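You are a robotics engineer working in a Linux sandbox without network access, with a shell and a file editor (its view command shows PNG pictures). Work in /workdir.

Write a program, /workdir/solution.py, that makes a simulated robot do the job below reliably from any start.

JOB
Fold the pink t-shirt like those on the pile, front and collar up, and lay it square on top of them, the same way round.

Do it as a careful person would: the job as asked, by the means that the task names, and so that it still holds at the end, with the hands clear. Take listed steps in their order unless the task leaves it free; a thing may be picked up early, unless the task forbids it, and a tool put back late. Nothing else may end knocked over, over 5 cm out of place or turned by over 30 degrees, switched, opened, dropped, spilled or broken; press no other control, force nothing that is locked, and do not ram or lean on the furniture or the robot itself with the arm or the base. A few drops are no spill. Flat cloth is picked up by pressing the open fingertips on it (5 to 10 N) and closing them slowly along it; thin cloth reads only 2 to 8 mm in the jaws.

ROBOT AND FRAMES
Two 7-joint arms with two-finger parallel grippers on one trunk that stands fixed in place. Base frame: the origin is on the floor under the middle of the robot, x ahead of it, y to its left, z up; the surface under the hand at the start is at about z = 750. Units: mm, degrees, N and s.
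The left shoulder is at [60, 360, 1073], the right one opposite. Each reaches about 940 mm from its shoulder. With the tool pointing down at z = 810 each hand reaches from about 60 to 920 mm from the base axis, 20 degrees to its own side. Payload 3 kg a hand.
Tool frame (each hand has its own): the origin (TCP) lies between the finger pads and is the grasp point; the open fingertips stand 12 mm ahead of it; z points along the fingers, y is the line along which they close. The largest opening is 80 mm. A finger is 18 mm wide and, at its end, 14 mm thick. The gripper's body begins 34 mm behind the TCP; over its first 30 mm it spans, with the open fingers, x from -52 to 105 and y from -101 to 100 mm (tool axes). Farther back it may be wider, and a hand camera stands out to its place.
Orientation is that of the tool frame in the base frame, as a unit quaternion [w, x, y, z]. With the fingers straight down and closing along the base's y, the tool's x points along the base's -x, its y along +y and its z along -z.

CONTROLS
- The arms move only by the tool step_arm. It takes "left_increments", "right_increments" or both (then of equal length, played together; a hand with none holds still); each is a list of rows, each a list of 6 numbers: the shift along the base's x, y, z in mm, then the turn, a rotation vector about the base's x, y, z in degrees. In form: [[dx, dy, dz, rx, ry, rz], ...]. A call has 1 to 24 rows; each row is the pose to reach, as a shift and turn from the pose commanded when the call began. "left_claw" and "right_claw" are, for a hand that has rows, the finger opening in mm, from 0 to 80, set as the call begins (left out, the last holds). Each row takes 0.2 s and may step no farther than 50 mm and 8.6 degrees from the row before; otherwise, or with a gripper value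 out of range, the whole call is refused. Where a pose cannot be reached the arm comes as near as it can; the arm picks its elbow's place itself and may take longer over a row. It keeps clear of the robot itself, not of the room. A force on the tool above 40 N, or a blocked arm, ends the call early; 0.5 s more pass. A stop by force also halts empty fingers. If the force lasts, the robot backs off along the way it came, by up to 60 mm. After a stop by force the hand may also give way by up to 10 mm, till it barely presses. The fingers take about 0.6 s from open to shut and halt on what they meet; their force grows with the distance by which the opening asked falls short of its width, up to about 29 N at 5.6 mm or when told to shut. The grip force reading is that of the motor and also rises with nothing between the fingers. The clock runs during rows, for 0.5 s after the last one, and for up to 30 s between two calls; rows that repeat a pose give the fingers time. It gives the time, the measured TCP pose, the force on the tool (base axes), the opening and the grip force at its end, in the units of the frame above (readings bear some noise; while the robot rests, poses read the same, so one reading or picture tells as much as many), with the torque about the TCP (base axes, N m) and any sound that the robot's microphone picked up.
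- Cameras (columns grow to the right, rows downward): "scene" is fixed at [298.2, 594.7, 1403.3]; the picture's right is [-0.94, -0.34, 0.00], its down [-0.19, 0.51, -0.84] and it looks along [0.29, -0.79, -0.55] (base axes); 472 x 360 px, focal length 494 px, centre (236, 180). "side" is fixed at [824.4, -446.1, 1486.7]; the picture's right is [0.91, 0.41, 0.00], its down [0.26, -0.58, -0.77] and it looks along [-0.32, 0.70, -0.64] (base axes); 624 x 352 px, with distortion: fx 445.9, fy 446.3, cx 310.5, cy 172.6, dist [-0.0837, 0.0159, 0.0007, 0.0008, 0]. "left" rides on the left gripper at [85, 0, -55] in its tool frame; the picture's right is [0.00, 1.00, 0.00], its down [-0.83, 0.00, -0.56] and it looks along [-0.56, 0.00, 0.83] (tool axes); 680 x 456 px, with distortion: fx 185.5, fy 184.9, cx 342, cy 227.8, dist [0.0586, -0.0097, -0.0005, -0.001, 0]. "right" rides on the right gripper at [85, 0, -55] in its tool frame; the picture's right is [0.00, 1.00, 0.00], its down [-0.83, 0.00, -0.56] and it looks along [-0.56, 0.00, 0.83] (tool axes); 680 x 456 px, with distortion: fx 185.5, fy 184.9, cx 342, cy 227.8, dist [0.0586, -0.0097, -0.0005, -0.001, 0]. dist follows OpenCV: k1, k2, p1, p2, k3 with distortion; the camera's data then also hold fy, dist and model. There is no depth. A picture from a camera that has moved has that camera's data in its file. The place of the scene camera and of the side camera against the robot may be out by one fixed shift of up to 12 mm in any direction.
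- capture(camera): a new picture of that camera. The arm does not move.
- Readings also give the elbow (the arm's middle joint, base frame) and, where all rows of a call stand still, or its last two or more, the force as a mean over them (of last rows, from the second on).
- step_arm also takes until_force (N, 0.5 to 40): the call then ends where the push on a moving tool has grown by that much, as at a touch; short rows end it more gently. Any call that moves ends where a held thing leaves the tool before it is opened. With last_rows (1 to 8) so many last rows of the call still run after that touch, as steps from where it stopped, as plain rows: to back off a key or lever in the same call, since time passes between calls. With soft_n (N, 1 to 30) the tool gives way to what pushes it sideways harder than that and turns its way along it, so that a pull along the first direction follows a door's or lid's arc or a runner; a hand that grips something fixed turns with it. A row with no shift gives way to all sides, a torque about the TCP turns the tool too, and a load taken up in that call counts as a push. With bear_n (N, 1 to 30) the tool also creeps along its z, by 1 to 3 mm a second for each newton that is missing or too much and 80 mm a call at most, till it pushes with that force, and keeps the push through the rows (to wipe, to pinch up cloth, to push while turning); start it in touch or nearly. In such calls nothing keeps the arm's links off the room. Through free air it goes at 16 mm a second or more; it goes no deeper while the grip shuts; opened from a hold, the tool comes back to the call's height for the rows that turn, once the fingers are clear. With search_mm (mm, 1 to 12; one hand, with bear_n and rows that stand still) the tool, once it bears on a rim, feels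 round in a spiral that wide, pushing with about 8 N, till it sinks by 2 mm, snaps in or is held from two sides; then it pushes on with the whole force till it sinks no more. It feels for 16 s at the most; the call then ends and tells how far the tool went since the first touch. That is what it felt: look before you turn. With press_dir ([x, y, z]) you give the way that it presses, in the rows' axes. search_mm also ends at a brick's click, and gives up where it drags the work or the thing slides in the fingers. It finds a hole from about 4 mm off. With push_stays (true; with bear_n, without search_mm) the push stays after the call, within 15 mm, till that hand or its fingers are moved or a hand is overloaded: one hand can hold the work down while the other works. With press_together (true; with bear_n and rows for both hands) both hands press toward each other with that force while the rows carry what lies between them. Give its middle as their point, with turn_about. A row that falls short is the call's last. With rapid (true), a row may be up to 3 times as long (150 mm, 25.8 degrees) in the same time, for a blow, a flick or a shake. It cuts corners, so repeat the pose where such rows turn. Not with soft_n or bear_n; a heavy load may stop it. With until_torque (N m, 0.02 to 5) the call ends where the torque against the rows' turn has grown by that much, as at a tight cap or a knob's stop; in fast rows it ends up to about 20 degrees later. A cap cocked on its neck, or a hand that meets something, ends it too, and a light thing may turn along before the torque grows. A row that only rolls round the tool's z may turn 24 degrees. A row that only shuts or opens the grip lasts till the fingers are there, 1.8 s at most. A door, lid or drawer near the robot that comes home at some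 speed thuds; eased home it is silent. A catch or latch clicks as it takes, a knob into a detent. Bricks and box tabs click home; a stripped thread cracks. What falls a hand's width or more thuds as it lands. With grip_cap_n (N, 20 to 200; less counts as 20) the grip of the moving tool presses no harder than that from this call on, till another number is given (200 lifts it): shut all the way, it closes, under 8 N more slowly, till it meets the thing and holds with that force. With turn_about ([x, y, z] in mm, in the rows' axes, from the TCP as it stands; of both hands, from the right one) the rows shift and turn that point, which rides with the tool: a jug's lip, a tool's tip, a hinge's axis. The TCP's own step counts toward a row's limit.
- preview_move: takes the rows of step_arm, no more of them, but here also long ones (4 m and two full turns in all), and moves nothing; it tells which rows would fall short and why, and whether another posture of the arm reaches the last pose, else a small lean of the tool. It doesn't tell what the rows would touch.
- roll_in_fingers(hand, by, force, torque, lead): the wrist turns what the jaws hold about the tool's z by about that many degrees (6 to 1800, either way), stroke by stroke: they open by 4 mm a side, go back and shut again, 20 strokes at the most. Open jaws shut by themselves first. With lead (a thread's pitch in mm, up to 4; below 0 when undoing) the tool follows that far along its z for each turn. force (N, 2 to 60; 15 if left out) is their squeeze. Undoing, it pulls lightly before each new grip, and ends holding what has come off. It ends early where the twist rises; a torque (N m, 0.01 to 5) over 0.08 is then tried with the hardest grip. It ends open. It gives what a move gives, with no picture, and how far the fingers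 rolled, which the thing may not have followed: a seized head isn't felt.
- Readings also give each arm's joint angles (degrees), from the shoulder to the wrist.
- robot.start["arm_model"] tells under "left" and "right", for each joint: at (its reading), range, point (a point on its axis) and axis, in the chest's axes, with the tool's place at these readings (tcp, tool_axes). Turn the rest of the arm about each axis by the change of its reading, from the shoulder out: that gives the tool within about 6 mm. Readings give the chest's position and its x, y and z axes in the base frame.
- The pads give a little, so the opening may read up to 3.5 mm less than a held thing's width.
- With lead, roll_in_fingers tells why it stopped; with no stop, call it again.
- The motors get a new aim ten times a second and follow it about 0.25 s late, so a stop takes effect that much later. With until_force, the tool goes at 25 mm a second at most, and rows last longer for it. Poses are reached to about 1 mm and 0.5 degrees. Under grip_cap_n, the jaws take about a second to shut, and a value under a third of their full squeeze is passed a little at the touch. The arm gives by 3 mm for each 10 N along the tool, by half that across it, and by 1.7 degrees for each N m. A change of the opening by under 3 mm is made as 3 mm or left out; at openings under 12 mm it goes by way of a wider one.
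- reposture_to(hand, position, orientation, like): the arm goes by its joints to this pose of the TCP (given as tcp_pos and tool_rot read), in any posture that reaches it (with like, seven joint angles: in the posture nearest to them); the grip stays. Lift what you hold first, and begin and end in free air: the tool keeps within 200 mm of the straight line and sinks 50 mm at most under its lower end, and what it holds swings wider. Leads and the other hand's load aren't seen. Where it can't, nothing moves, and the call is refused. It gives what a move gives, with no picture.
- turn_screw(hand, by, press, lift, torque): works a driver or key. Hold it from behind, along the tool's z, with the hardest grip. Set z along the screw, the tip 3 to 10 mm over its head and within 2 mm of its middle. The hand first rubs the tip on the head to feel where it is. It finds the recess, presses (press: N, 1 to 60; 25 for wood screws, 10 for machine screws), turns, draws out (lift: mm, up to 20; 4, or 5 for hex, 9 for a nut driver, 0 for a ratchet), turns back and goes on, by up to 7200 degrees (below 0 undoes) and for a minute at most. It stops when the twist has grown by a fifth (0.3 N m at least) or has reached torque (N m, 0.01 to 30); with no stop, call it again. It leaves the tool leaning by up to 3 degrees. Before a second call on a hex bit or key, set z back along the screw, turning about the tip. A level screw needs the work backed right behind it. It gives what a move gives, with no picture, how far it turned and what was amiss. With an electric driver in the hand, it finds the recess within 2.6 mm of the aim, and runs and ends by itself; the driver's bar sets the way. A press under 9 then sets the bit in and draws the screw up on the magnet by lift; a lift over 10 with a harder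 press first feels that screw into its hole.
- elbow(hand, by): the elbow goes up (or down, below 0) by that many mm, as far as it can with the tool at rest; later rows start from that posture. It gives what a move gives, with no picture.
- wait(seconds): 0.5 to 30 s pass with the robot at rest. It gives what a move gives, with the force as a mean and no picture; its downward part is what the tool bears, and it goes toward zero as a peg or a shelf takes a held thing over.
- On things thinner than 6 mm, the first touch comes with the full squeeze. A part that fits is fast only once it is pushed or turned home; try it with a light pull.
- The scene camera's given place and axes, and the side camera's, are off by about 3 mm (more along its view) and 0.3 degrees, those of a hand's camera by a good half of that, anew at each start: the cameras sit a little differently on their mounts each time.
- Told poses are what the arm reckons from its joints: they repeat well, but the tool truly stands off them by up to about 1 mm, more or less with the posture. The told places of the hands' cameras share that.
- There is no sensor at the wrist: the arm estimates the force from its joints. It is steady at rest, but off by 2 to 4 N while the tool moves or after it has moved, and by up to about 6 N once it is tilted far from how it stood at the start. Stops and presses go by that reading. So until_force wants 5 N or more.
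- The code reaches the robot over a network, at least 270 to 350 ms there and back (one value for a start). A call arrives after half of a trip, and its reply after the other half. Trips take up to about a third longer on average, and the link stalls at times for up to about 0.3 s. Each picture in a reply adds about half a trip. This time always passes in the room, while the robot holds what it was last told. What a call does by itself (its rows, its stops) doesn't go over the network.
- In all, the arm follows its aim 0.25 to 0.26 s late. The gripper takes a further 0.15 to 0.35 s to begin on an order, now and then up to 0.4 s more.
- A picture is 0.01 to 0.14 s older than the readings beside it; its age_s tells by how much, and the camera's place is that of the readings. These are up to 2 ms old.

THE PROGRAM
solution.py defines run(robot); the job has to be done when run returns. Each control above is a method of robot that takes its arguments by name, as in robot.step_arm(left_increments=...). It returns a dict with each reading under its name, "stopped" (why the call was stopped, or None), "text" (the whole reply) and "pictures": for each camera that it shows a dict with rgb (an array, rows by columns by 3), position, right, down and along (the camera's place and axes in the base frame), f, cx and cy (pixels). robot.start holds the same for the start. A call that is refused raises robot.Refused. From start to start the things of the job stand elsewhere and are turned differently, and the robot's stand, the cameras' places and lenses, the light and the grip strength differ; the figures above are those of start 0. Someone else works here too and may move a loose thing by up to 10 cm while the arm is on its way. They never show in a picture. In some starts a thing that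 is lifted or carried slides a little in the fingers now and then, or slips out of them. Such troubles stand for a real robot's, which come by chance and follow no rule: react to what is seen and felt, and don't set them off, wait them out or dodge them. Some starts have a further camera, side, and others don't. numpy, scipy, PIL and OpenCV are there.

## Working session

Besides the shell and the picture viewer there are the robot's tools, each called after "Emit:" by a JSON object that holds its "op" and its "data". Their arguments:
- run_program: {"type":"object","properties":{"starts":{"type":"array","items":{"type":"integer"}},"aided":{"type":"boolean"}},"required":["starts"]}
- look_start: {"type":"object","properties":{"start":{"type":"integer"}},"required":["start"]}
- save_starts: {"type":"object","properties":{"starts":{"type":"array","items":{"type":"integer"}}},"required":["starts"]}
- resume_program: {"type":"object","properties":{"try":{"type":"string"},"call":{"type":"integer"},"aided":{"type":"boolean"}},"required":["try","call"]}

Start 0 reads:
t: 0.0
left_tcp_pos: [553.6, 280.3, 1102.2]
left_tool_rot: [0.002, 0.0, 1.0, -0.001]
left_force: [0.0, 0.0, 0.0]
left_wrist_torque: [0.0, 0.0, 0.0]
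left_finger_gap: 80.0
left_grip_force: 0.0
left_joint angles: [5.6, -9.6, 3.4, 124.8, 0.7, 64.5, 8.6]
left_elbow: [87.7, 351.9, 1397.9]
right_tcp_pos: [618.3, -301.5, 1040.1]
right_tool_rot: [0.0, 0.0, 1.0, 0.0]
right_force: [0.0, 0.0, 0.0]
right_wrist_torque: [0.0, 0.0, 0.0]
right_finger_gap: 80.0
right_grip_force: 0.0
right_joint angles: [4.6, 4.0, 1.4, 118.2, -0.1, 57.8, 6.1]
right_elbow: [163.9, -349.9, 1382.0]
chest position: [0.0, -0.0, 1073.1]
chest axes: [[1.0, 0.0, 0.0], [0.0, 1.0, 0.0], [0.0, 0.0, 1.0]]
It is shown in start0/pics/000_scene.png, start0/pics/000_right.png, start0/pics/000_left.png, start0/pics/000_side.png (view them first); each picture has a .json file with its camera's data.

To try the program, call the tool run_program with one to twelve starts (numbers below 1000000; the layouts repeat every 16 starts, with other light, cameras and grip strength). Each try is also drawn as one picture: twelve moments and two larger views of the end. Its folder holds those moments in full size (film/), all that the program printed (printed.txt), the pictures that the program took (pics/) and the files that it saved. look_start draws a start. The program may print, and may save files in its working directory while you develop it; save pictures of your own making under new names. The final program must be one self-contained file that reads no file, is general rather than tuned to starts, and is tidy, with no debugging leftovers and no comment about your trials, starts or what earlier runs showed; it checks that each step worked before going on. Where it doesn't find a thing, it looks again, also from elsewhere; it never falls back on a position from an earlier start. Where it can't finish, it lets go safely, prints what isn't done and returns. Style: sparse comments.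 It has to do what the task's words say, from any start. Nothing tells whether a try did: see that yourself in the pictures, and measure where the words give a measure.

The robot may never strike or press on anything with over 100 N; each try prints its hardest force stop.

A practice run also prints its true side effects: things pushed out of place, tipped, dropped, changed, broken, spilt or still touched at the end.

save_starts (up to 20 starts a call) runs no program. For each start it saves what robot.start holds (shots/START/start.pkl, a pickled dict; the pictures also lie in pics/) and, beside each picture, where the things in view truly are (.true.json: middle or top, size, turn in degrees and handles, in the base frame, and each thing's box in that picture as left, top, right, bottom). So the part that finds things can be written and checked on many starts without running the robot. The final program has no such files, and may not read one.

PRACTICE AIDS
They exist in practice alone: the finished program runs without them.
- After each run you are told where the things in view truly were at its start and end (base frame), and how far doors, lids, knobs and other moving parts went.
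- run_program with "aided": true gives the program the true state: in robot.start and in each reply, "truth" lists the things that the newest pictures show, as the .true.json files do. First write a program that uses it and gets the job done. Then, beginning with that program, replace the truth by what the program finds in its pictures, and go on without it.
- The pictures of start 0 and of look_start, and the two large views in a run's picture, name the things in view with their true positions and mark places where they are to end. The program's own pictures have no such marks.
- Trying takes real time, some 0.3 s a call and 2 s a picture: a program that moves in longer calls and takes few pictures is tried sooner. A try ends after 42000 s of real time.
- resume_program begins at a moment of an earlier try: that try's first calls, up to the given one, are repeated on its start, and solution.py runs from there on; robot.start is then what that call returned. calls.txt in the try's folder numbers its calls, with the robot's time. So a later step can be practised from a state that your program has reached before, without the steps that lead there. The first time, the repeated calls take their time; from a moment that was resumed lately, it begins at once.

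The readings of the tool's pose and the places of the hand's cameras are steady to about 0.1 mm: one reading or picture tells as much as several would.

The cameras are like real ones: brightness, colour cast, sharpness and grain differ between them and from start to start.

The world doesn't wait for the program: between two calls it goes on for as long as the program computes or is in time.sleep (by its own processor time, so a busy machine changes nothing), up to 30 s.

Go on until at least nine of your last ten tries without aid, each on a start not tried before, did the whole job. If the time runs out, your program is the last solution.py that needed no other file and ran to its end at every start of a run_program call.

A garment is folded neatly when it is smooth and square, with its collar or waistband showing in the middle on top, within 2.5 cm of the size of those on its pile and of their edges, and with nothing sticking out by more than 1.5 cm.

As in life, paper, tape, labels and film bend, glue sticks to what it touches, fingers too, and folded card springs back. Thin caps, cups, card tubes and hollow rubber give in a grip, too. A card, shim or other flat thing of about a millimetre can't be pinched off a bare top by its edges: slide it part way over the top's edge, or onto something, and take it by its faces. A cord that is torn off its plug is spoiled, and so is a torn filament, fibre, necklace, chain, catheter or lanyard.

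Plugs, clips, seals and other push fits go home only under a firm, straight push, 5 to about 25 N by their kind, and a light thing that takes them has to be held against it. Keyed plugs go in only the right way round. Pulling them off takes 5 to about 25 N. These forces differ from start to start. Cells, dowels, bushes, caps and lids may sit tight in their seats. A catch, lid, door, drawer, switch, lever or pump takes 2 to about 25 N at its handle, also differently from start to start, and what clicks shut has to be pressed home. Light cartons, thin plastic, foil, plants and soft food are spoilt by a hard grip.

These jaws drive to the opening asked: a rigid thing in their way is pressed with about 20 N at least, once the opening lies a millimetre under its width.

```bash
cd /workdir; ls -laR . | head -50; cat start0/pics/*.json; nproc; free -g; python3 -c "import cv2, scipy, numpy; print(cv2.__version__, scipy.__version__, numpy.__version__)"
```

```text
.:
total 16
drwxr-xr-x  4 agent agent 4096 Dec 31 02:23 .
drwxr-xr-x 22 root  root  4096 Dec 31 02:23 ..
drwxr-xr-x  2 agent agent 4096 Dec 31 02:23 pics
drwxr-xr-x  3 agent agent 4096 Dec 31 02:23 start0

./pics:
total 8
drwxr-xr-x 2 agent agent 4096 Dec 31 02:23 .
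drwxr-xr-x 4 agent agent 4096 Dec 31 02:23 ..

./start0:
total 12
drwxr-xr-x 3 agent agent 4096 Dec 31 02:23 .
drwxr-xr-x 4 agent agent 4096 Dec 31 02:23 ..
drwxr-xr-x 2 agent agent 4096 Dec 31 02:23 pics

./start0/pics:
total 1244
drwxr-xr-x 2 agent agent   4096 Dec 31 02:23 .
drwxr-xr-x 3 agent agent   4096 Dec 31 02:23 ..
-rw-r--r-- 1 agent agent    274 Jan  1  1970 000_left.json
-rw-r--r-- 1 agent agent 396286 Jan  1  1970 000_left.png
-rw-r--r-- 1 agent agent    271 Jan  1  1970 000_right.json
-rw-r--r-- 1 agent agent 311666 Jan  1  1970 000_right.png
-rw-r--r-- 1 agent agent    197 Jan  1  1970 000_scene.json
-rw-r--r-- 1 agent agent 226854 Jan  1  1970 000_scene.png
-rw-r--r-- 1 agent agent    272 Jan  1  1970 000_side.json
-rw-r--r-- 1 agent agent 303528 Jan  1  1970 000_side.png
{"position": [468.6, 280.4, 1156.3], "right": [-0.0008, 1.0, -0.0012], "down": [0.8261, 0.0014, 0.5635], "along": [0.5635, -0.0006, -0.8261], "f": 185.5, "cx": 342.0, "cy": 227.8, "fy": 184.9, "dist": [0.0586, -0.0097, -0.0005, -0.001, 0], "model": "radial", "age_s": 0.024}{"position": [533.4, -302.0, 1094.4], "right": [-0.0007, 1.0, 0.0004], "down": [0.8278, 0.0004, 0.561], "along": [0.561, 0.0008, -0.8278], "f": 185.5, "cx": 342.0, "cy": 227.8, "fy": 184.9, "dist": [0.0586, -0.0097, -0.0005, -0.001, 0], "model": "radial", "age_s": 0.022}{"position": [298.2, 594.7, 1403.3], "right": [-0.9391, -0.3435, 0.0], "down": [-0.1877, 0.5132, -0.8375], "along": [0.2877, -0.7865, -0.5465], "f": 494.5, "cx": 236.0, "cy": 180.0, "age_s": 0.026}{"position": [824.4, -446.1, 1486.7], "right": [0.9106, 0.4132, 0.0], "down": [0.2645, -0.5828, -0.7684], "along": [-0.3175, 0.6997, -0.64], "f": 445.9, "cx": 310.5, "cy": 172.6, "fy": 446.3, "dist": [-0.0837, 0.0159, 0.0007, 0.0008, 0], "model": "radial", "age_s":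 0.045}2
               total        used        free      shared  buff/cache   available
Mem:               3           0           3           0           0           3
Swap:              0           0           0
4.12.0 1.16.1 2.3.5
```

View /workdir/start0/pics/000_scene.png

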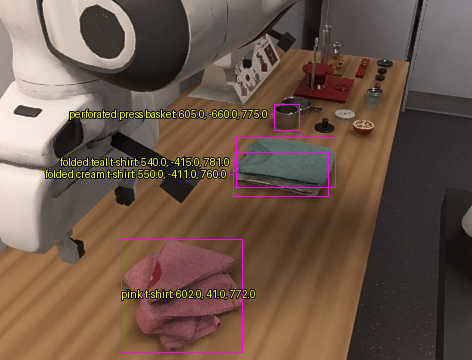

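View /workdir/start0/pics/000_side.png

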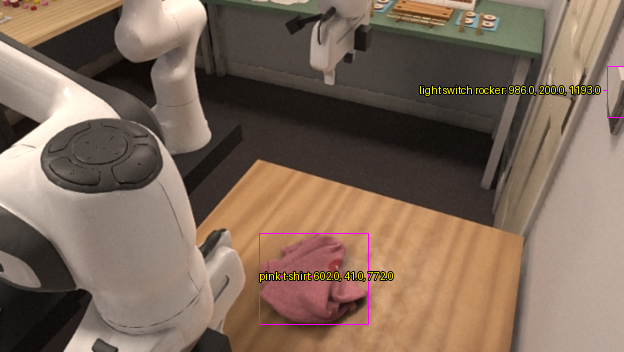

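View /workdir/start0/pics/000_left.png

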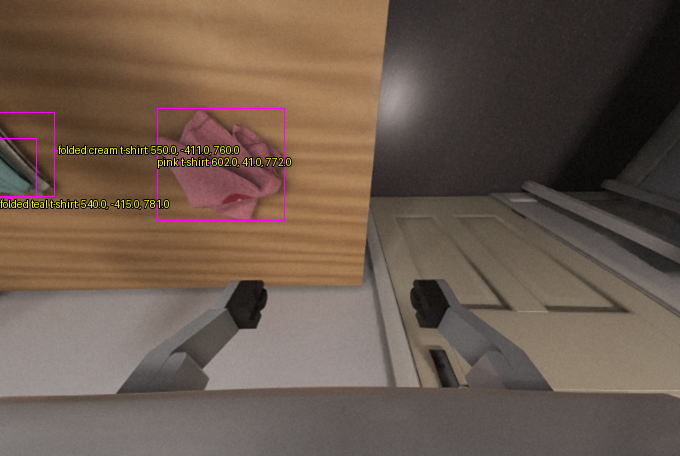

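View /workdir/start0/pics/000_right.png

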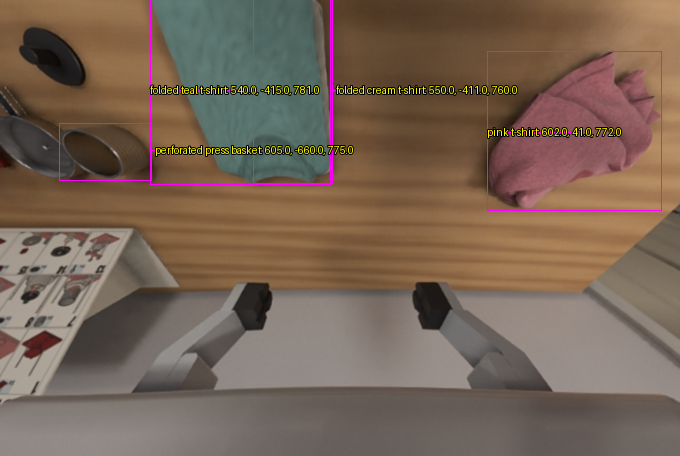

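Emit:
{"op": "save_starts", "data": {"starts": [0,1,2,3,4,5,6,7,8,9,10,11,12,13,14,15]}}

```text
shots/0: start.pkl, pics/000_scene.true.json, pics/000_right.true.json, pics/000_left.true.json, pics/000_side.true.json
shots/1: start.pkl, pics/000_scene.true.json, pics/000_right.true.json, pics/000_left.true.json, pics/000_side.true.json
shots/2: start.pkl, pics/000_scene.true.json, pics/000_right.true.json, pics/000_left.true.json, pics/000_side.true.json
shots/3: start.pkl, pics/000_scene.true.json, pics/000_right.true.json, pics/000_left.true.json, pics/000_side.true.json
shots/4: start.pkl, pics/000_scene.true.json, pics/000_right.true.json, pics/000_left.true.json, pics/000_side.true.json
shots/5: start.pkl, pics/000_scene.true.json, pics/000_right.true.json, pics/000_left.true.json, pics/000_side.true.json
shots/6: start.pkl, pics/000_scene.true.json, pics/000_right.true.json, pics/000_left.true.json, pics/000_side.true.json
shots/7: start.pkl, pics/000_scene.true.json, pics/000_right.true.json, pics/000_left.true.json, pics/000_side.true.json
shots/8: start.pkl, pics/000_scene.true.json, pics/000_right.true.json, pics/000_left.true.json, pics/000_side.true.json
shots/9: start.pkl, pics/000_scene.true.json, pics/000_right.true.json, pics/000_left.true.json, pics/000_side.true.json
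shots/10: start.pkl, pics/000_scene.true.json, pics/000_right.true.json, pics/000_left.true.json, pics/000_side.true.json
shots/11: start.pkl, pics/000_scene.true.json, pics/000_right.true.json, pics/000_left.true.json, pics/000_side.true.json
shots/12: start.pkl, pics/000_scene.true.json, pics/000_right.true.json, pics/000_left.true.json, pics/000_side.true.json
shots/13: start.pkl, pics/000_scene.true.json, pics/000_right.true.json, pics/000_left.true.json, pics/000_side.true.json
shots/14: start.pkl, pics/000_scene.true.json, pics/000_right.true.json, pics/000_left.true.json, pics/000_side.true.json
shots/15: start.pkl, pics/000_scene.true.json, pics/000_right.true.json, pics/000_left.true.json, pics/000_side.true.json
```

```bash
cd /workdir; ls shots/0 shots/0/pics; for f in shots/0/pics/*.true.json; do echo $f; cat $f; echo; done; python3 -c "
import pickle
d=pickle.load(open('shots/0/start.pkl','rb'))
for k,v in d.items():
    if k=='pictures':
        for c,p in v.items(): print(c,{kk:(vv if kk!='rgb' else vv.shape) for kk,vv in p.items()})
    else: print(k,v)
"; pip list 2>/dev/null; which gcc g++ cc clang
```

```text
shots/0:
pics
start.pkl

shots/0/pics:
000_left.json
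000_left.png
000_left.true.json
000_right.json
000_right.png
000_right.true.json
000_scene.json
000_scene.png
000_scene.true.json
000_side.json
000_side.png
000_side.true.json
shots/0/pics/000_left.true.json
{"time_s": 0.0, "things": [{"name": "pink t-shirt", "centre": [602.0, 41.0, 772.0], "corners": [[490.0, 38.0, 765.0], [593.0, -54.0, 767.0], [712.0, 57.0, 760.0], [563.0, 163.0, 755.0]], "top_z": 815.0, "own_corners": [[549.0, 24.0, 753.0], [607.0, 46.0, 752.0], [627.0, -25.0, 751.0], [574.0, 160.0, 751.0]], "lies_open": 0.22, "neck": [652.0, 69.0, 752.0], "box": [157, 108, 284, 220]}, {"name": "folded teal t-shirt", "centre": [540.0, -415.0, 781.0], "size": [189.0, 229.0, 21.0], "yaw": -89.0, "tilt": 0, "foot_top_z": [771.0, 792.0], "box": [-12, 138, 36, 197]}, {"name": "folded cream t-shirt", "centre": [550.0, -411.0, 760.0], "size": [189.0, 229.0, 21.0], "yaw": -91.0, "tilt": 0, "foot_top_z": [748.0, 772.0], "box": [-12, 112, 54, 196]}, {"name": "perforated press basket", "centre": [605.0, -660.0, 775.0], "size": [68.0, 68.0, 50.0], "yaw": -90.0, "tilt": 0, "foot_top_z": [750.0, 800.0]}, {"name": "light switch rocker", "centre": [986.0, 200.0, 1193.0], "handles": [[986.0, 200.0, 1173.0]], "moves": "turns", "axis": [0.0, -1.0, 0.0], "pivot": [987.0, 200.0, 1193.0], "now": 7.0, "shut_open": [-7.0, 7.0]}]}
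shots/0/pics/000_right.true.json
{"time_s": 0.0, "things": [{"name": "pink t-shirt", "centre": [602.0, 41.0, 772.0], "corners": [[490.0, 38.0, 765.0], [593.0, -54.0, 767.0], [712.0, 57.0, 760.0], [563.0, 163.0, 755.0]], "top_z": 815.0, "own_corners": [[549.0, 24.0, 753.0], [607.0, 46.0, 752.0], [627.0, -25.0, 751.0], [574.0, 160.0, 751.0]], "lies_open": 0.22, "neck": [652.0, 69.0, 752.0], "box": [487, 51, 661, 210]}, {"name": "folded teal t-shirt", "centre": [540.0, -415.0, 781.0], "size": [189.0, 229.0, 21.0], "yaw": -89.0, "tilt": 0, "foot_top_z": [771.0, 792.0], "box": [150, -7, 330, 184]}, {"name": "folded cream t-shirt", "centre": [550.0, -411.0, 760.0], "size": [189.0, 229.0, 21.0], "yaw": -91.0, "tilt": 0, "foot_top_z": [748.0, 772.0], "box": [253, -3, 332, 183]}, {"name": "perforated press basket", "centre": [605.0, -660.0, 775.0], "size": [68.0, 68.0, 50.0], "yaw": -90.0, "tilt": 0, "foot_top_z": [750.0, 800.0], "box": [59, 123, 151, 180]}, {"name": "light switch rocker", "centre": [986.0, 200.0, 1193.0], "handles": [[986.0, 200.0, 1173.0]], "moves": "turns", "axis": [0.0, -1.0, 0.0], "pivot": [987.0, 200.0, 1193.0], "now": 7.0, "shut_open": [-7.0, 7.0]}]}
shots/0/pics/000_scene.true.json
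{"time_s": 0.0, "things": [{"name": "pink t-shirt", "centre": [602.0, 41.0, 772.0], "corners": [[490.0, 38.0, 765.0], [593.0, -54.0, 767.0], [712.0, 57.0, 760.0], [563.0, 163.0, 755.0]], "top_z": 815.0, "own_corners": [[549.0, 24.0, 753.0], [607.0, 46.0, 752.0], [627.0, -25.0, 751.0], [574.0, 160.0, 751.0]], "lies_open": 0.22, "neck": [652.0, 69.0, 752.0], "box": [121, 239, 242, 352]}, {"name": "folded teal t-shirt", "centre": [540.0, -415.0, 781.0], "size": [189.0, 229.0, 21.0], "yaw": -89.0, "tilt": 0, "foot_top_z": [771.0, 792.0], "box": [236, 137, 335, 187]}, {"name": "folded cream t-shirt", "centre": [550.0, -411.0, 760.0], "size": [189.0, 229.0, 21.0], "yaw": -91.0, "tilt": 0, "foot_top_z": [748.0, 772.0], "box": [233, 152, 328, 196]}, {"name": "perforated press basket", "centre": [605.0, -660.0, 775.0], "size": [68.0, 68.0, 50.0], "yaw": -90.0, "tilt": 0, "foot_top_z": [750.0, 800.0], "box": [274, 104, 299, 130]}, {"name": "light switch rocker", "centre": [986.0, 200.0, 1193.0], "handles": [[986.0, 200.0, 1173.0]], "moves": "turns", "axis": [0.0, -1.0, 0.0], "pivot": [987.0, 200.0, 1193.0], "now": 7.0, "shut_open": [-7.0, 7.0]}]}
shots/0/pics/000_side.true.json
{"time_s": 0.0, "things": [{"name": "pink t-shirt", "centre": [602.0, 41.0, 772.0], "corners": [[490.0, 38.0, 765.0], [593.0, -54.0, 767.0], [712.0, 57.0, 760.0], [563.0, 163.0, 755.0]], "top_z": 815.0, "own_corners": [[549.0, 24.0, 753.0], [607.0, 46.0, 752.0], [627.0, -25.0, 751.0], [574.0, 160.0, 751.0]], "lies_open": 0.22, "neck": [652.0, 69.0, 752.0], "box": [259, 233, 368, 324]}, {"name": "folded teal t-shirt", "centre": [540.0, -415.0, 781.0], "size": [189.0, 229.0, 21.0], "yaw": -89.0, "tilt": 0, "foot_top_z": [771.0, 792.0]}, {"name": "folded cream t-shirt", "centre": [550.0, -411.0, 760.0], "size":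 [189.0, 229.0, 21.0], "yaw": -91.0, "tilt": 0, "foot_top_z": [748.0, 772.0]}, {"name": "perforated press basket", "centre": [605.0, -660.0, 775.0], "size": [68.0, 68.0, 50.0], "yaw": -90.0, "tilt": 0, "foot_top_z": [750.0, 800.0]}, {"name": "light switch rocker", "centre": [986.0, 200.0, 1193.0], "handles": [[986.0, 200.0, 1173.0]], "moves": "turns", "axis": [0.0, -1.0, 0.0], "pivot": [987.0, 200.0, 1193.0], "now": 7.0, "shut_open": [-7.0, 7.0], "box": [607, 66, 628, 117]}]}
stopped None
text t: 0.0
left_tcp_pos: [553.6, 280.3, 1102.2]
left_tool_rot: [0.002, 0.0, 1.0, -0.001]
left_force: [0.0, 0.0, 0.0]
left_wrist_torque: [0.0, 0.0, 0.0]
left_finger_gap: 80.0
left_grip_force: 0.0
left_joint angles: [5.6, -9.6, 3.4, 124.8, 0.7, 64.5, 8.6]
left_elbow: [87.7, 351.9, 1397.9]
right_tcp_pos: [618.3, -301.5, 1040.1]
right_tool_rot: [0.0, 0.0, 1.0, 0.0]
right_force: [0.0, 0.0, 0.0]
right_wrist_torque: [0.0, 0.0, 0.0]
right_finger_gap: 80.0
right_grip_force: 0.0
right_joint angles: [4.6, 4.0, 1.4, 118.2, -0.1, 57.8, 6.1]
right_elbow: [163.9, -349.9, 1382.0]
chest position: [0.0, -0.0, 1073.1]
chest axes: [[1.0, 0.0, 0.0], [0.0, 1.0, 0.0], [0.0, 0.0, 1.0]]
t 0.0
left_tcp_pos [553.6, 280.3, 1102.2]
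left_tool_rot [0.002, 0.0, 1.0, -0.001]
left_force [0.0, 0.0, 0.0]
left_wrist_torque [0.0, 0.0, 0.0]
left_finger_gap 80.0
left_grip_force 0.0
left_joint angles [5.6, -9.6, 3.4, 124.8, 0.7, 64.5, 8.6]
left_elbow [87.7, 351.9, 1397.9]
right_tcp_pos [618.3, -301.5, 1040.1]
right_tool_rot [0.0, 0.0, 1.0, 0.0]
right_force [0.0, 0.0, 0.0]
right_wrist_torque [0.0, 0.0, 0.0]
right_finger_gap 80.0
right_grip_force 0.0
right_joint angles [4.6, 4.0, 1.4, 118.2, -0.1, 57.8, 6.1]
right_elbow [163.9, -349.9, 1382.0]
chest position [0.0, -0.0, 1073.1]
chest axes [[1.0, 0.0, 0.0], [0.0, 1.0, 0.0], [0.0, 0.0, 1.0]]
scene {'position': array([ 298.2,  594.7, 1403.3]), 'right': array([-0.9391, -0.3435,  0.    ]), 'down': array([-0.1877,  0.5132, -0.8375]), 'along': array([ 0.2877, -0.7865, -0.5465]), 'f': 494.5, 'cx': 236.0, 'cy': 180.0, 'age_s': 0.026, 'rgb': (360, 472, 3)}
right {'position': array([ 533.4, -302. , 1094.4]), 'right': array([-7.e-04,  1.e+00,  4.e-04]), 'down': array([8.278e-01, 4.000e-04, 5.610e-01]), 'along': array([ 5.610e-01,  8.000e-04, -8.278e-01]), 'f': 185.5, 'cx': 342.0, 'cy': 227.8, 'fy': 184.9, 'dist': array([ 0.0586, -0.0097, -0.0005, -0.001 ,  0.    ]), 'model': 'radial', 'age_s': 0.022, 'rgb': (456, 680, 3)}
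left {'position': array([ 468.6,  280.4, 1156.3]), 'right': array([-8.0e-04,  1.0e+00, -1.2e-03]), 'down': array([0.8261, 0.0014, 0.5635]), 'along': array([ 5.635e-01, -6.000e-04, -8.261e-01]), 'f': 185.5, 'cx': 342.0, 'cy': 227.8, 'fy': 184.9, 'dist': array([ 0.0586, -0.0097, -0.0005, -0.001 ,  0.    ]), 'model': 'radial', 'age_s': 0.024, 'rgb': (456, 680, 3)}
side {'position': array([ 824.4, -446.1, 1486.7]), 'right': array([0.9106, 0.4132, 0.    ]), 'down': array([ 0.2645, -0.5828, -0.7684]), 'along': array([-0.3175,  0.6997, -0.64  ]), 'f': 445.9, 'cx': 310.5, 'cy': 172.6, 'fy': 446.3, 'dist': array([-0.0837,  0.0159,  0.0007,  0.0008,  0.    ]), 'model': 'radial', 'age_s': 0.045, 'rgb': (352, 624, 3)}
arm_model {'left': {'at': [5.6, -9.56, 3.39, 124.84, 0.69, 64.52, 8.65], 'range': [[-164.0, 164.0], [-99.0, 99.0], [-164.0, 164.0], [6.0, 174.0], [-164.0, 164.0], [-33.0, 179.0], [-209.0, 119.0]], 'point': [[60.0, 360.0, 0.0], [60.0, 360.0, 0.0], [7.8, 365.1, 311.6], [88.1, 352.3, 325.3], [466.1, 293.8, 235.8], [466.1, 293.8, 235.8], [553.4, 280.4, 129.1]], 'axis': [[0.0, 0.0, -1.0], [0.0976, 0.9952, 0.0], [0.1652, -0.0162, -0.9861], [0.1554, 0.9878, 0.0098], [-0.8938, 0.1364, 0.4273], [0.1504, 0.9886, -0.001], [-0.0031, 0.0015, 1.0]], 'slides': [False, False, False, False, False, False, False], 'tcp': [553.7, 280.2, 29.1], 'tool_axes': [[-1.0, 0.0, -0.0031], [0.0001, 1.0, -0.0015], [0.0031, -0.0015, -1.0]]}, 'right': {'at': [4.61, 4.04, 1.43, 118.21, -0.12, 57.75, 6.09], 'range': [[-164.0, 164.0], [-99.0, 99.0], [-164.0, 164.0], [6.0, 174.0], [-164.0, 164.0], [-33.0, 179.0], [-209.0, 119.0]], 'point': [[60.0, -360.0, 0.0], [60.0, -360.0, 0.0], [82.2, -358.2, 315.2], [164.1, -349.6, 309.4], [530.8, -310.6, 174.3], [530.8, -310.6, 174.3], [618.3, -301.3, 67.3]], 'axis':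 [[0.0, 0.0, 1.0], [-0.0803, 0.9968, 0.0], [0.0703, 0.0057, 0.9975], [-0.105, 0.9945, 0.0018], [0.841, 0.0897, -0.5336], [-0.1061, 0.9944, 0.0], [0.0, 0.0, -1.0]], 'slides': [False, False, False, False, False, False, False], 'tcp': [618.3, -301.3, -32.7], 'tool_axes': [[-1.0, 0.0001, 0.0], [0.0001, 1.0, 0.0], [0.0, 0.0, -1.0]]}}which: no gcc in (/usr/local/sbin:/usr/local/bin:/usr/sbin:/usr/bin:/sbin:/bin)
which: no g++ in (/usr/local/sbin:/usr/local/bin:/usr/sbin:/usr/bin:/sbin:/bin)
which: no cc in (/usr/local/sbin:/usr/local/bin:/usr/sbin:/usr/bin:/sbin:/bin)
which: no clang in (/usr/local/sbin:/usr/local/bin:/usr/sbin:/usr/bin:/sbin:/bin)
```

View /workdir/v/scene.png

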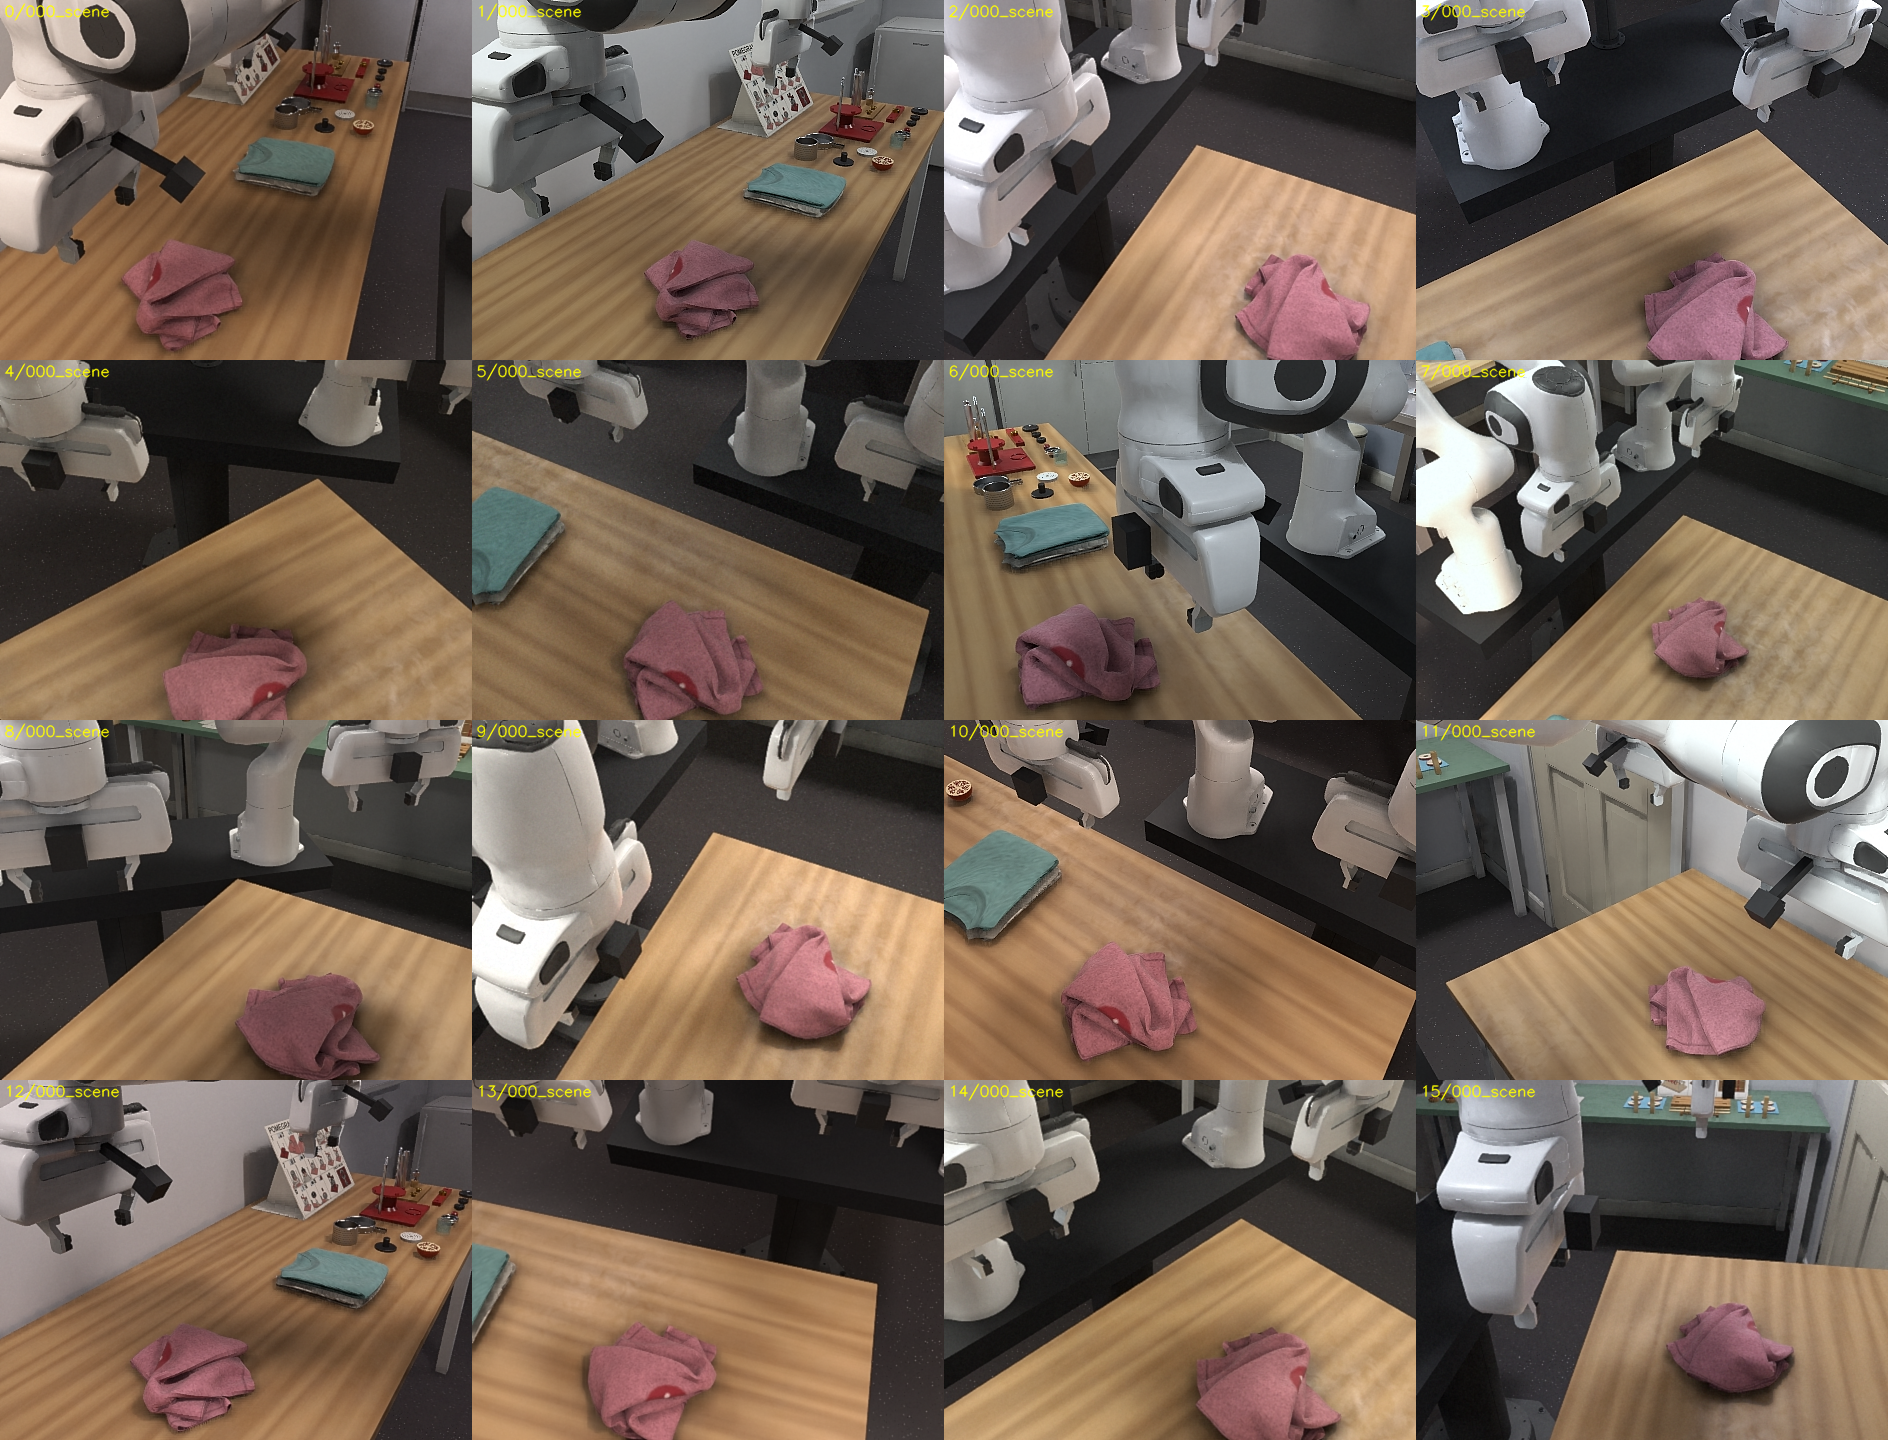

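View /workdir/v/right.png

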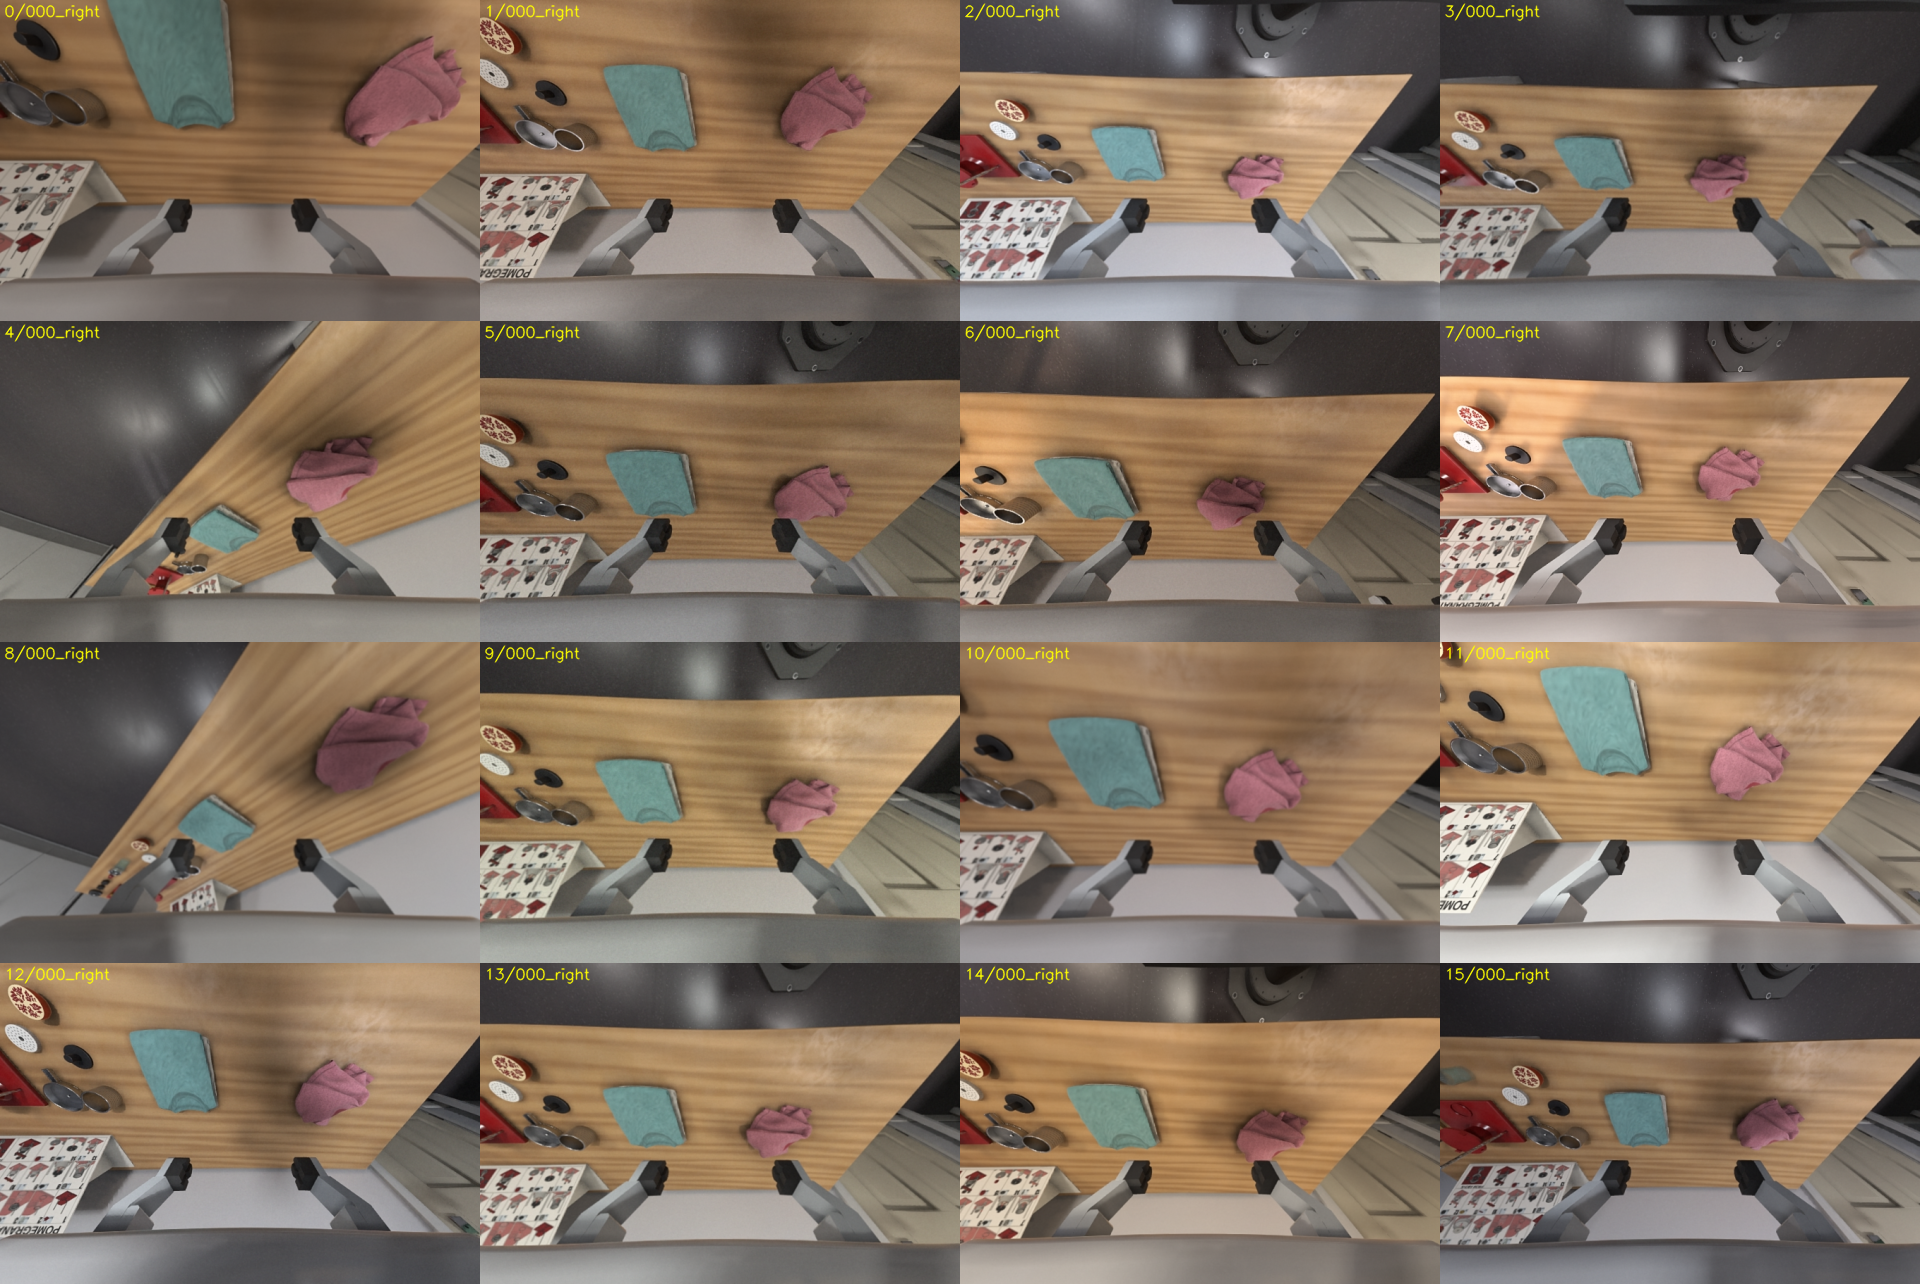

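View /workdir/v/left.png

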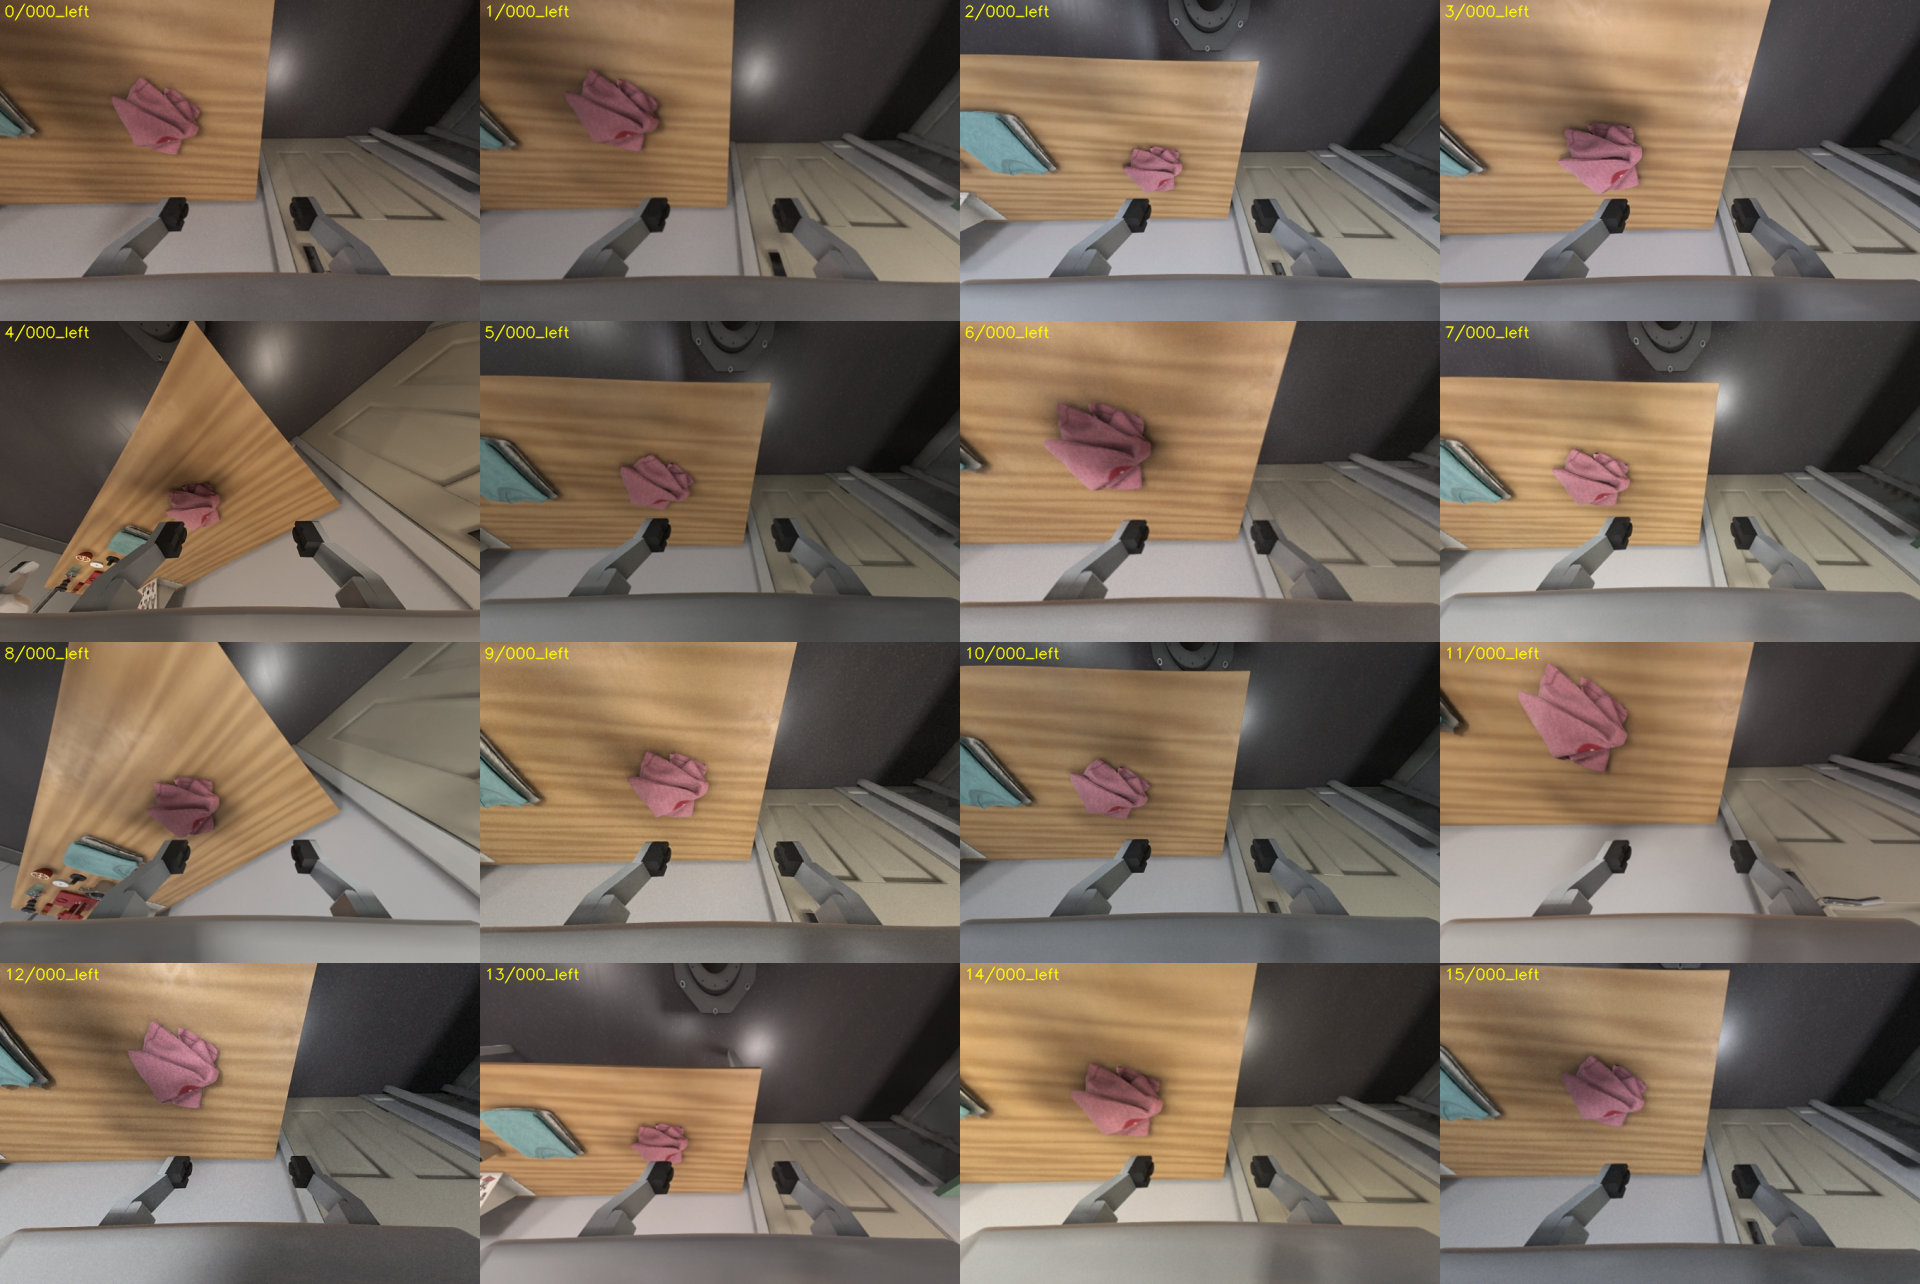

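```bash
cd /workdir; mkdir -p src
cat > solution.py <<'EOF'
import numpy as np, time, json
from scipy.spatial.transform import Rotation as Rot

DOWN = np.array([[-1.,0,0],[0,1,0],[0,0,-1]])
def q2R(q): return Rot.from_quat([q[1],q[2],q[3],q[0]]).as_matrix()
def run(robot):
    cmd={h:[np.array(robot.start[h+'_tcp_pos'],float),q2R(robot.start[h+'_tool_rot'])] for h in('left','right')}
    def show(tag,r,t0):
        print(tag,'real %.1f'%(time.time()-t0),r['t'],r['stopped'],list(r.get('pictures',{})),{k:r[k] for k in r if k.endswith(('tcp_pos','force','gap'))})
    def go(h,p,R=None,claw=None,step=45,**k):
        p0,R0=cmd[h]
        R=R0 if R is None else R
        rv=Rot.from_matrix(R@R0.T).as_rotvec(degrees=True); d=np.array(p)-p0
        n=int(max(1,np.ceil(np.linalg.norm(d)/step),np.ceil(np.linalg.norm(rv)/8)))
        rows=[list(np.r_[d,rv]*(i+1)/n) for i in range(n)]
        a={h+'_increments':rows}
        if claw is not None: a[h+'_claw']=claw
        t0=time.time()
        r=robot.step_arm(**a,**k); show('go',r,t0)
        cmd[h]=[np.array(p,float),R]
        if r['stopped'] or k: cmd[h]=[np.array(r[h+'_tcp_pos']),R]
        return r
    def cap(c):
        t0=time.time(); r=robot.capture(camera=c); print('cap',time.time()-t0,r['t'], [t for t in r.get('truth',[]) if 'pink' in t['name']] ); return r
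    print([x for x in dir(robot) if not x.startswith('_')])
    r=go('left',[600,60,900],DOWN,claw=50)
    print(r['text'])
    cap('left')
    r=go('left',[600,60,760],until_force=6,step=10)
    print(r['text'])
    t0=time.time()
    r=robot.step_arm(left_increments=[[0]*6]*6,left_claw=0,bear_n=7); show('pinch',r,t0); print(r['text'])
    cmd['left'][0]=np.array(r['left_tcp_pos'])
    cap('left')
    r=go('left',[600,60,1000])
    cap('right'); cap('scene'); cap('side')
    r=go('left',[600,60,1250])
    cap('right'); cap('scene'); cap('side'); cap('left')
    print(robot.preview_move(left_increments=[[300,0,0,0,0,0],[400,0,0,0,0,0]])['text'])
EOF
```

```text
(no output)
```

Emit:
{"op": "run_program", "data": {"starts": [0], "aided": true}}

```text
start 0: the program crashed; ended at 3 s after 2 calls; force stops 0; side effects: none; picture: runs/002_start0/film.png
truly, at the start (base frame, mm): pink t-shirt middle [602.0, 41.0, 772.0], its own corners (two of the hem, then the upper outer ends) [[549.0, 24.0, 753.0], [607.0, 46.0, 752.0], [627.0, -25.0, 751.0], [574.0, 160.0, 751.0]], the middle of its top edge [652.0, 69.0, 752.0], 22% lying open; folded teal t-shirt middle [540.0, -415.0, 781.0], turned -89.0 degrees; folded cream t-shirt middle [550.0, -411.0, 760.0], turned -91.0 degrees; perforated press basket middle [605.0, -660.0, 775.0], turned -90.0 degrees; light switch rocker middle [986.0, 200.0, 1193.0], turned to 7.0 degrees (shut -7.0, open 7.0)
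truly, at the end (base frame, mm): pink t-shirt middle [602.0, 41.0, 772.0], its own corners (two of the hem, then the upper outer ends) [[549.0, 24.0, 753.0], [607.0, 46.0, 752.0], [627.0, -25.0, 751.0], [574.0, 160.0, 751.0]], the middle of its top edge [652.0, 69.0, 752.0], 22% lying open; folded teal t-shirt middle [540.0, -415.0, 781.0], turned -89.0 degrees; folded cream t-shirt middle [550.0, -411.0, 760.0], turned -91.0 degrees; perforated press basket middle [605.0, -660.0, 775.0], turned -90.0 degrees
truly, parts that move: light switch rocker turns from -7 (shut) to 7 (open) degrees: 7 at the start, 7 to 7 on the way, 7 at the end
['Refused', 'start']
go real 6.3 2.3 None [] {'left_tcp_pos': [600.2, 59.9, 900.1], 'left_force': [-0.5, 0.8, 1.4], 'left_finger_gap': 49.9, 'left_grip_force': 0.0, 'right_tcp_pos': [618.3, -301.7, 1040.1], 'right_force': [0.2, 0.5, -0.6], 'right_finger_gap': 80.0, 'right_grip_force': 0.0}
t: 2.3
left_tcp_pos: [600.2, 59.9, 900.1]
left_tool_rot: [0.0, 0.0, 1.0, 0.001]
left_force: [-0.5, 0.8, 1.4]
left_wrist_torque: [-0.07, -0.11, 0.0]
left_finger_gap: 49.9
left_grip_force: 0.0
left_joint angles: [18.4, 24.7, 11.2, 111.9, -6.8, 44.1, 33.6]
left_elbow: [250.0, 280.1, 1326.1]
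right_tcp_pos: [618.3, -301.7, 1040.1]
right_tool_rot: [0.0, 0.0, 1.0, 0.0]
right_force: [0.2, 0.5, -0.6]
right_wrist_torque: [-0.18, -0.07, -0.12]
right_finger_gap: 80.0
right_grip_force: 0.0
right_joint angles: [4.6, 4.0, 1.4, 118.2, -0.1, 57.7, 6.1]
right_elbow: [163.9, -349.9, 1382.0]
left joints allow a turn about the tool's z of: [270.0, -120.0]
chest position: [0.0, -0.0, 1073.1]
chest axes: [[1.0, -0.0002, 0.0], [0.0002, 1.0, 0.0], [0.0, 0.0, 1.0]]
Traceback (most recent call last):
  File "solution.py", line 28, in run
    cap('left')
    ~~~^^^^^^^^
  File "solution.py", line 24, in cap
    t0=time.time(); r=robot.capture(camera=c); print('cap',time.time()-t0,r['t'], [t for t in r.get('truth',[]) if 'pink' in t['name']] ); return r
                                                                          ~^^^^^
KeyError: 't'
```

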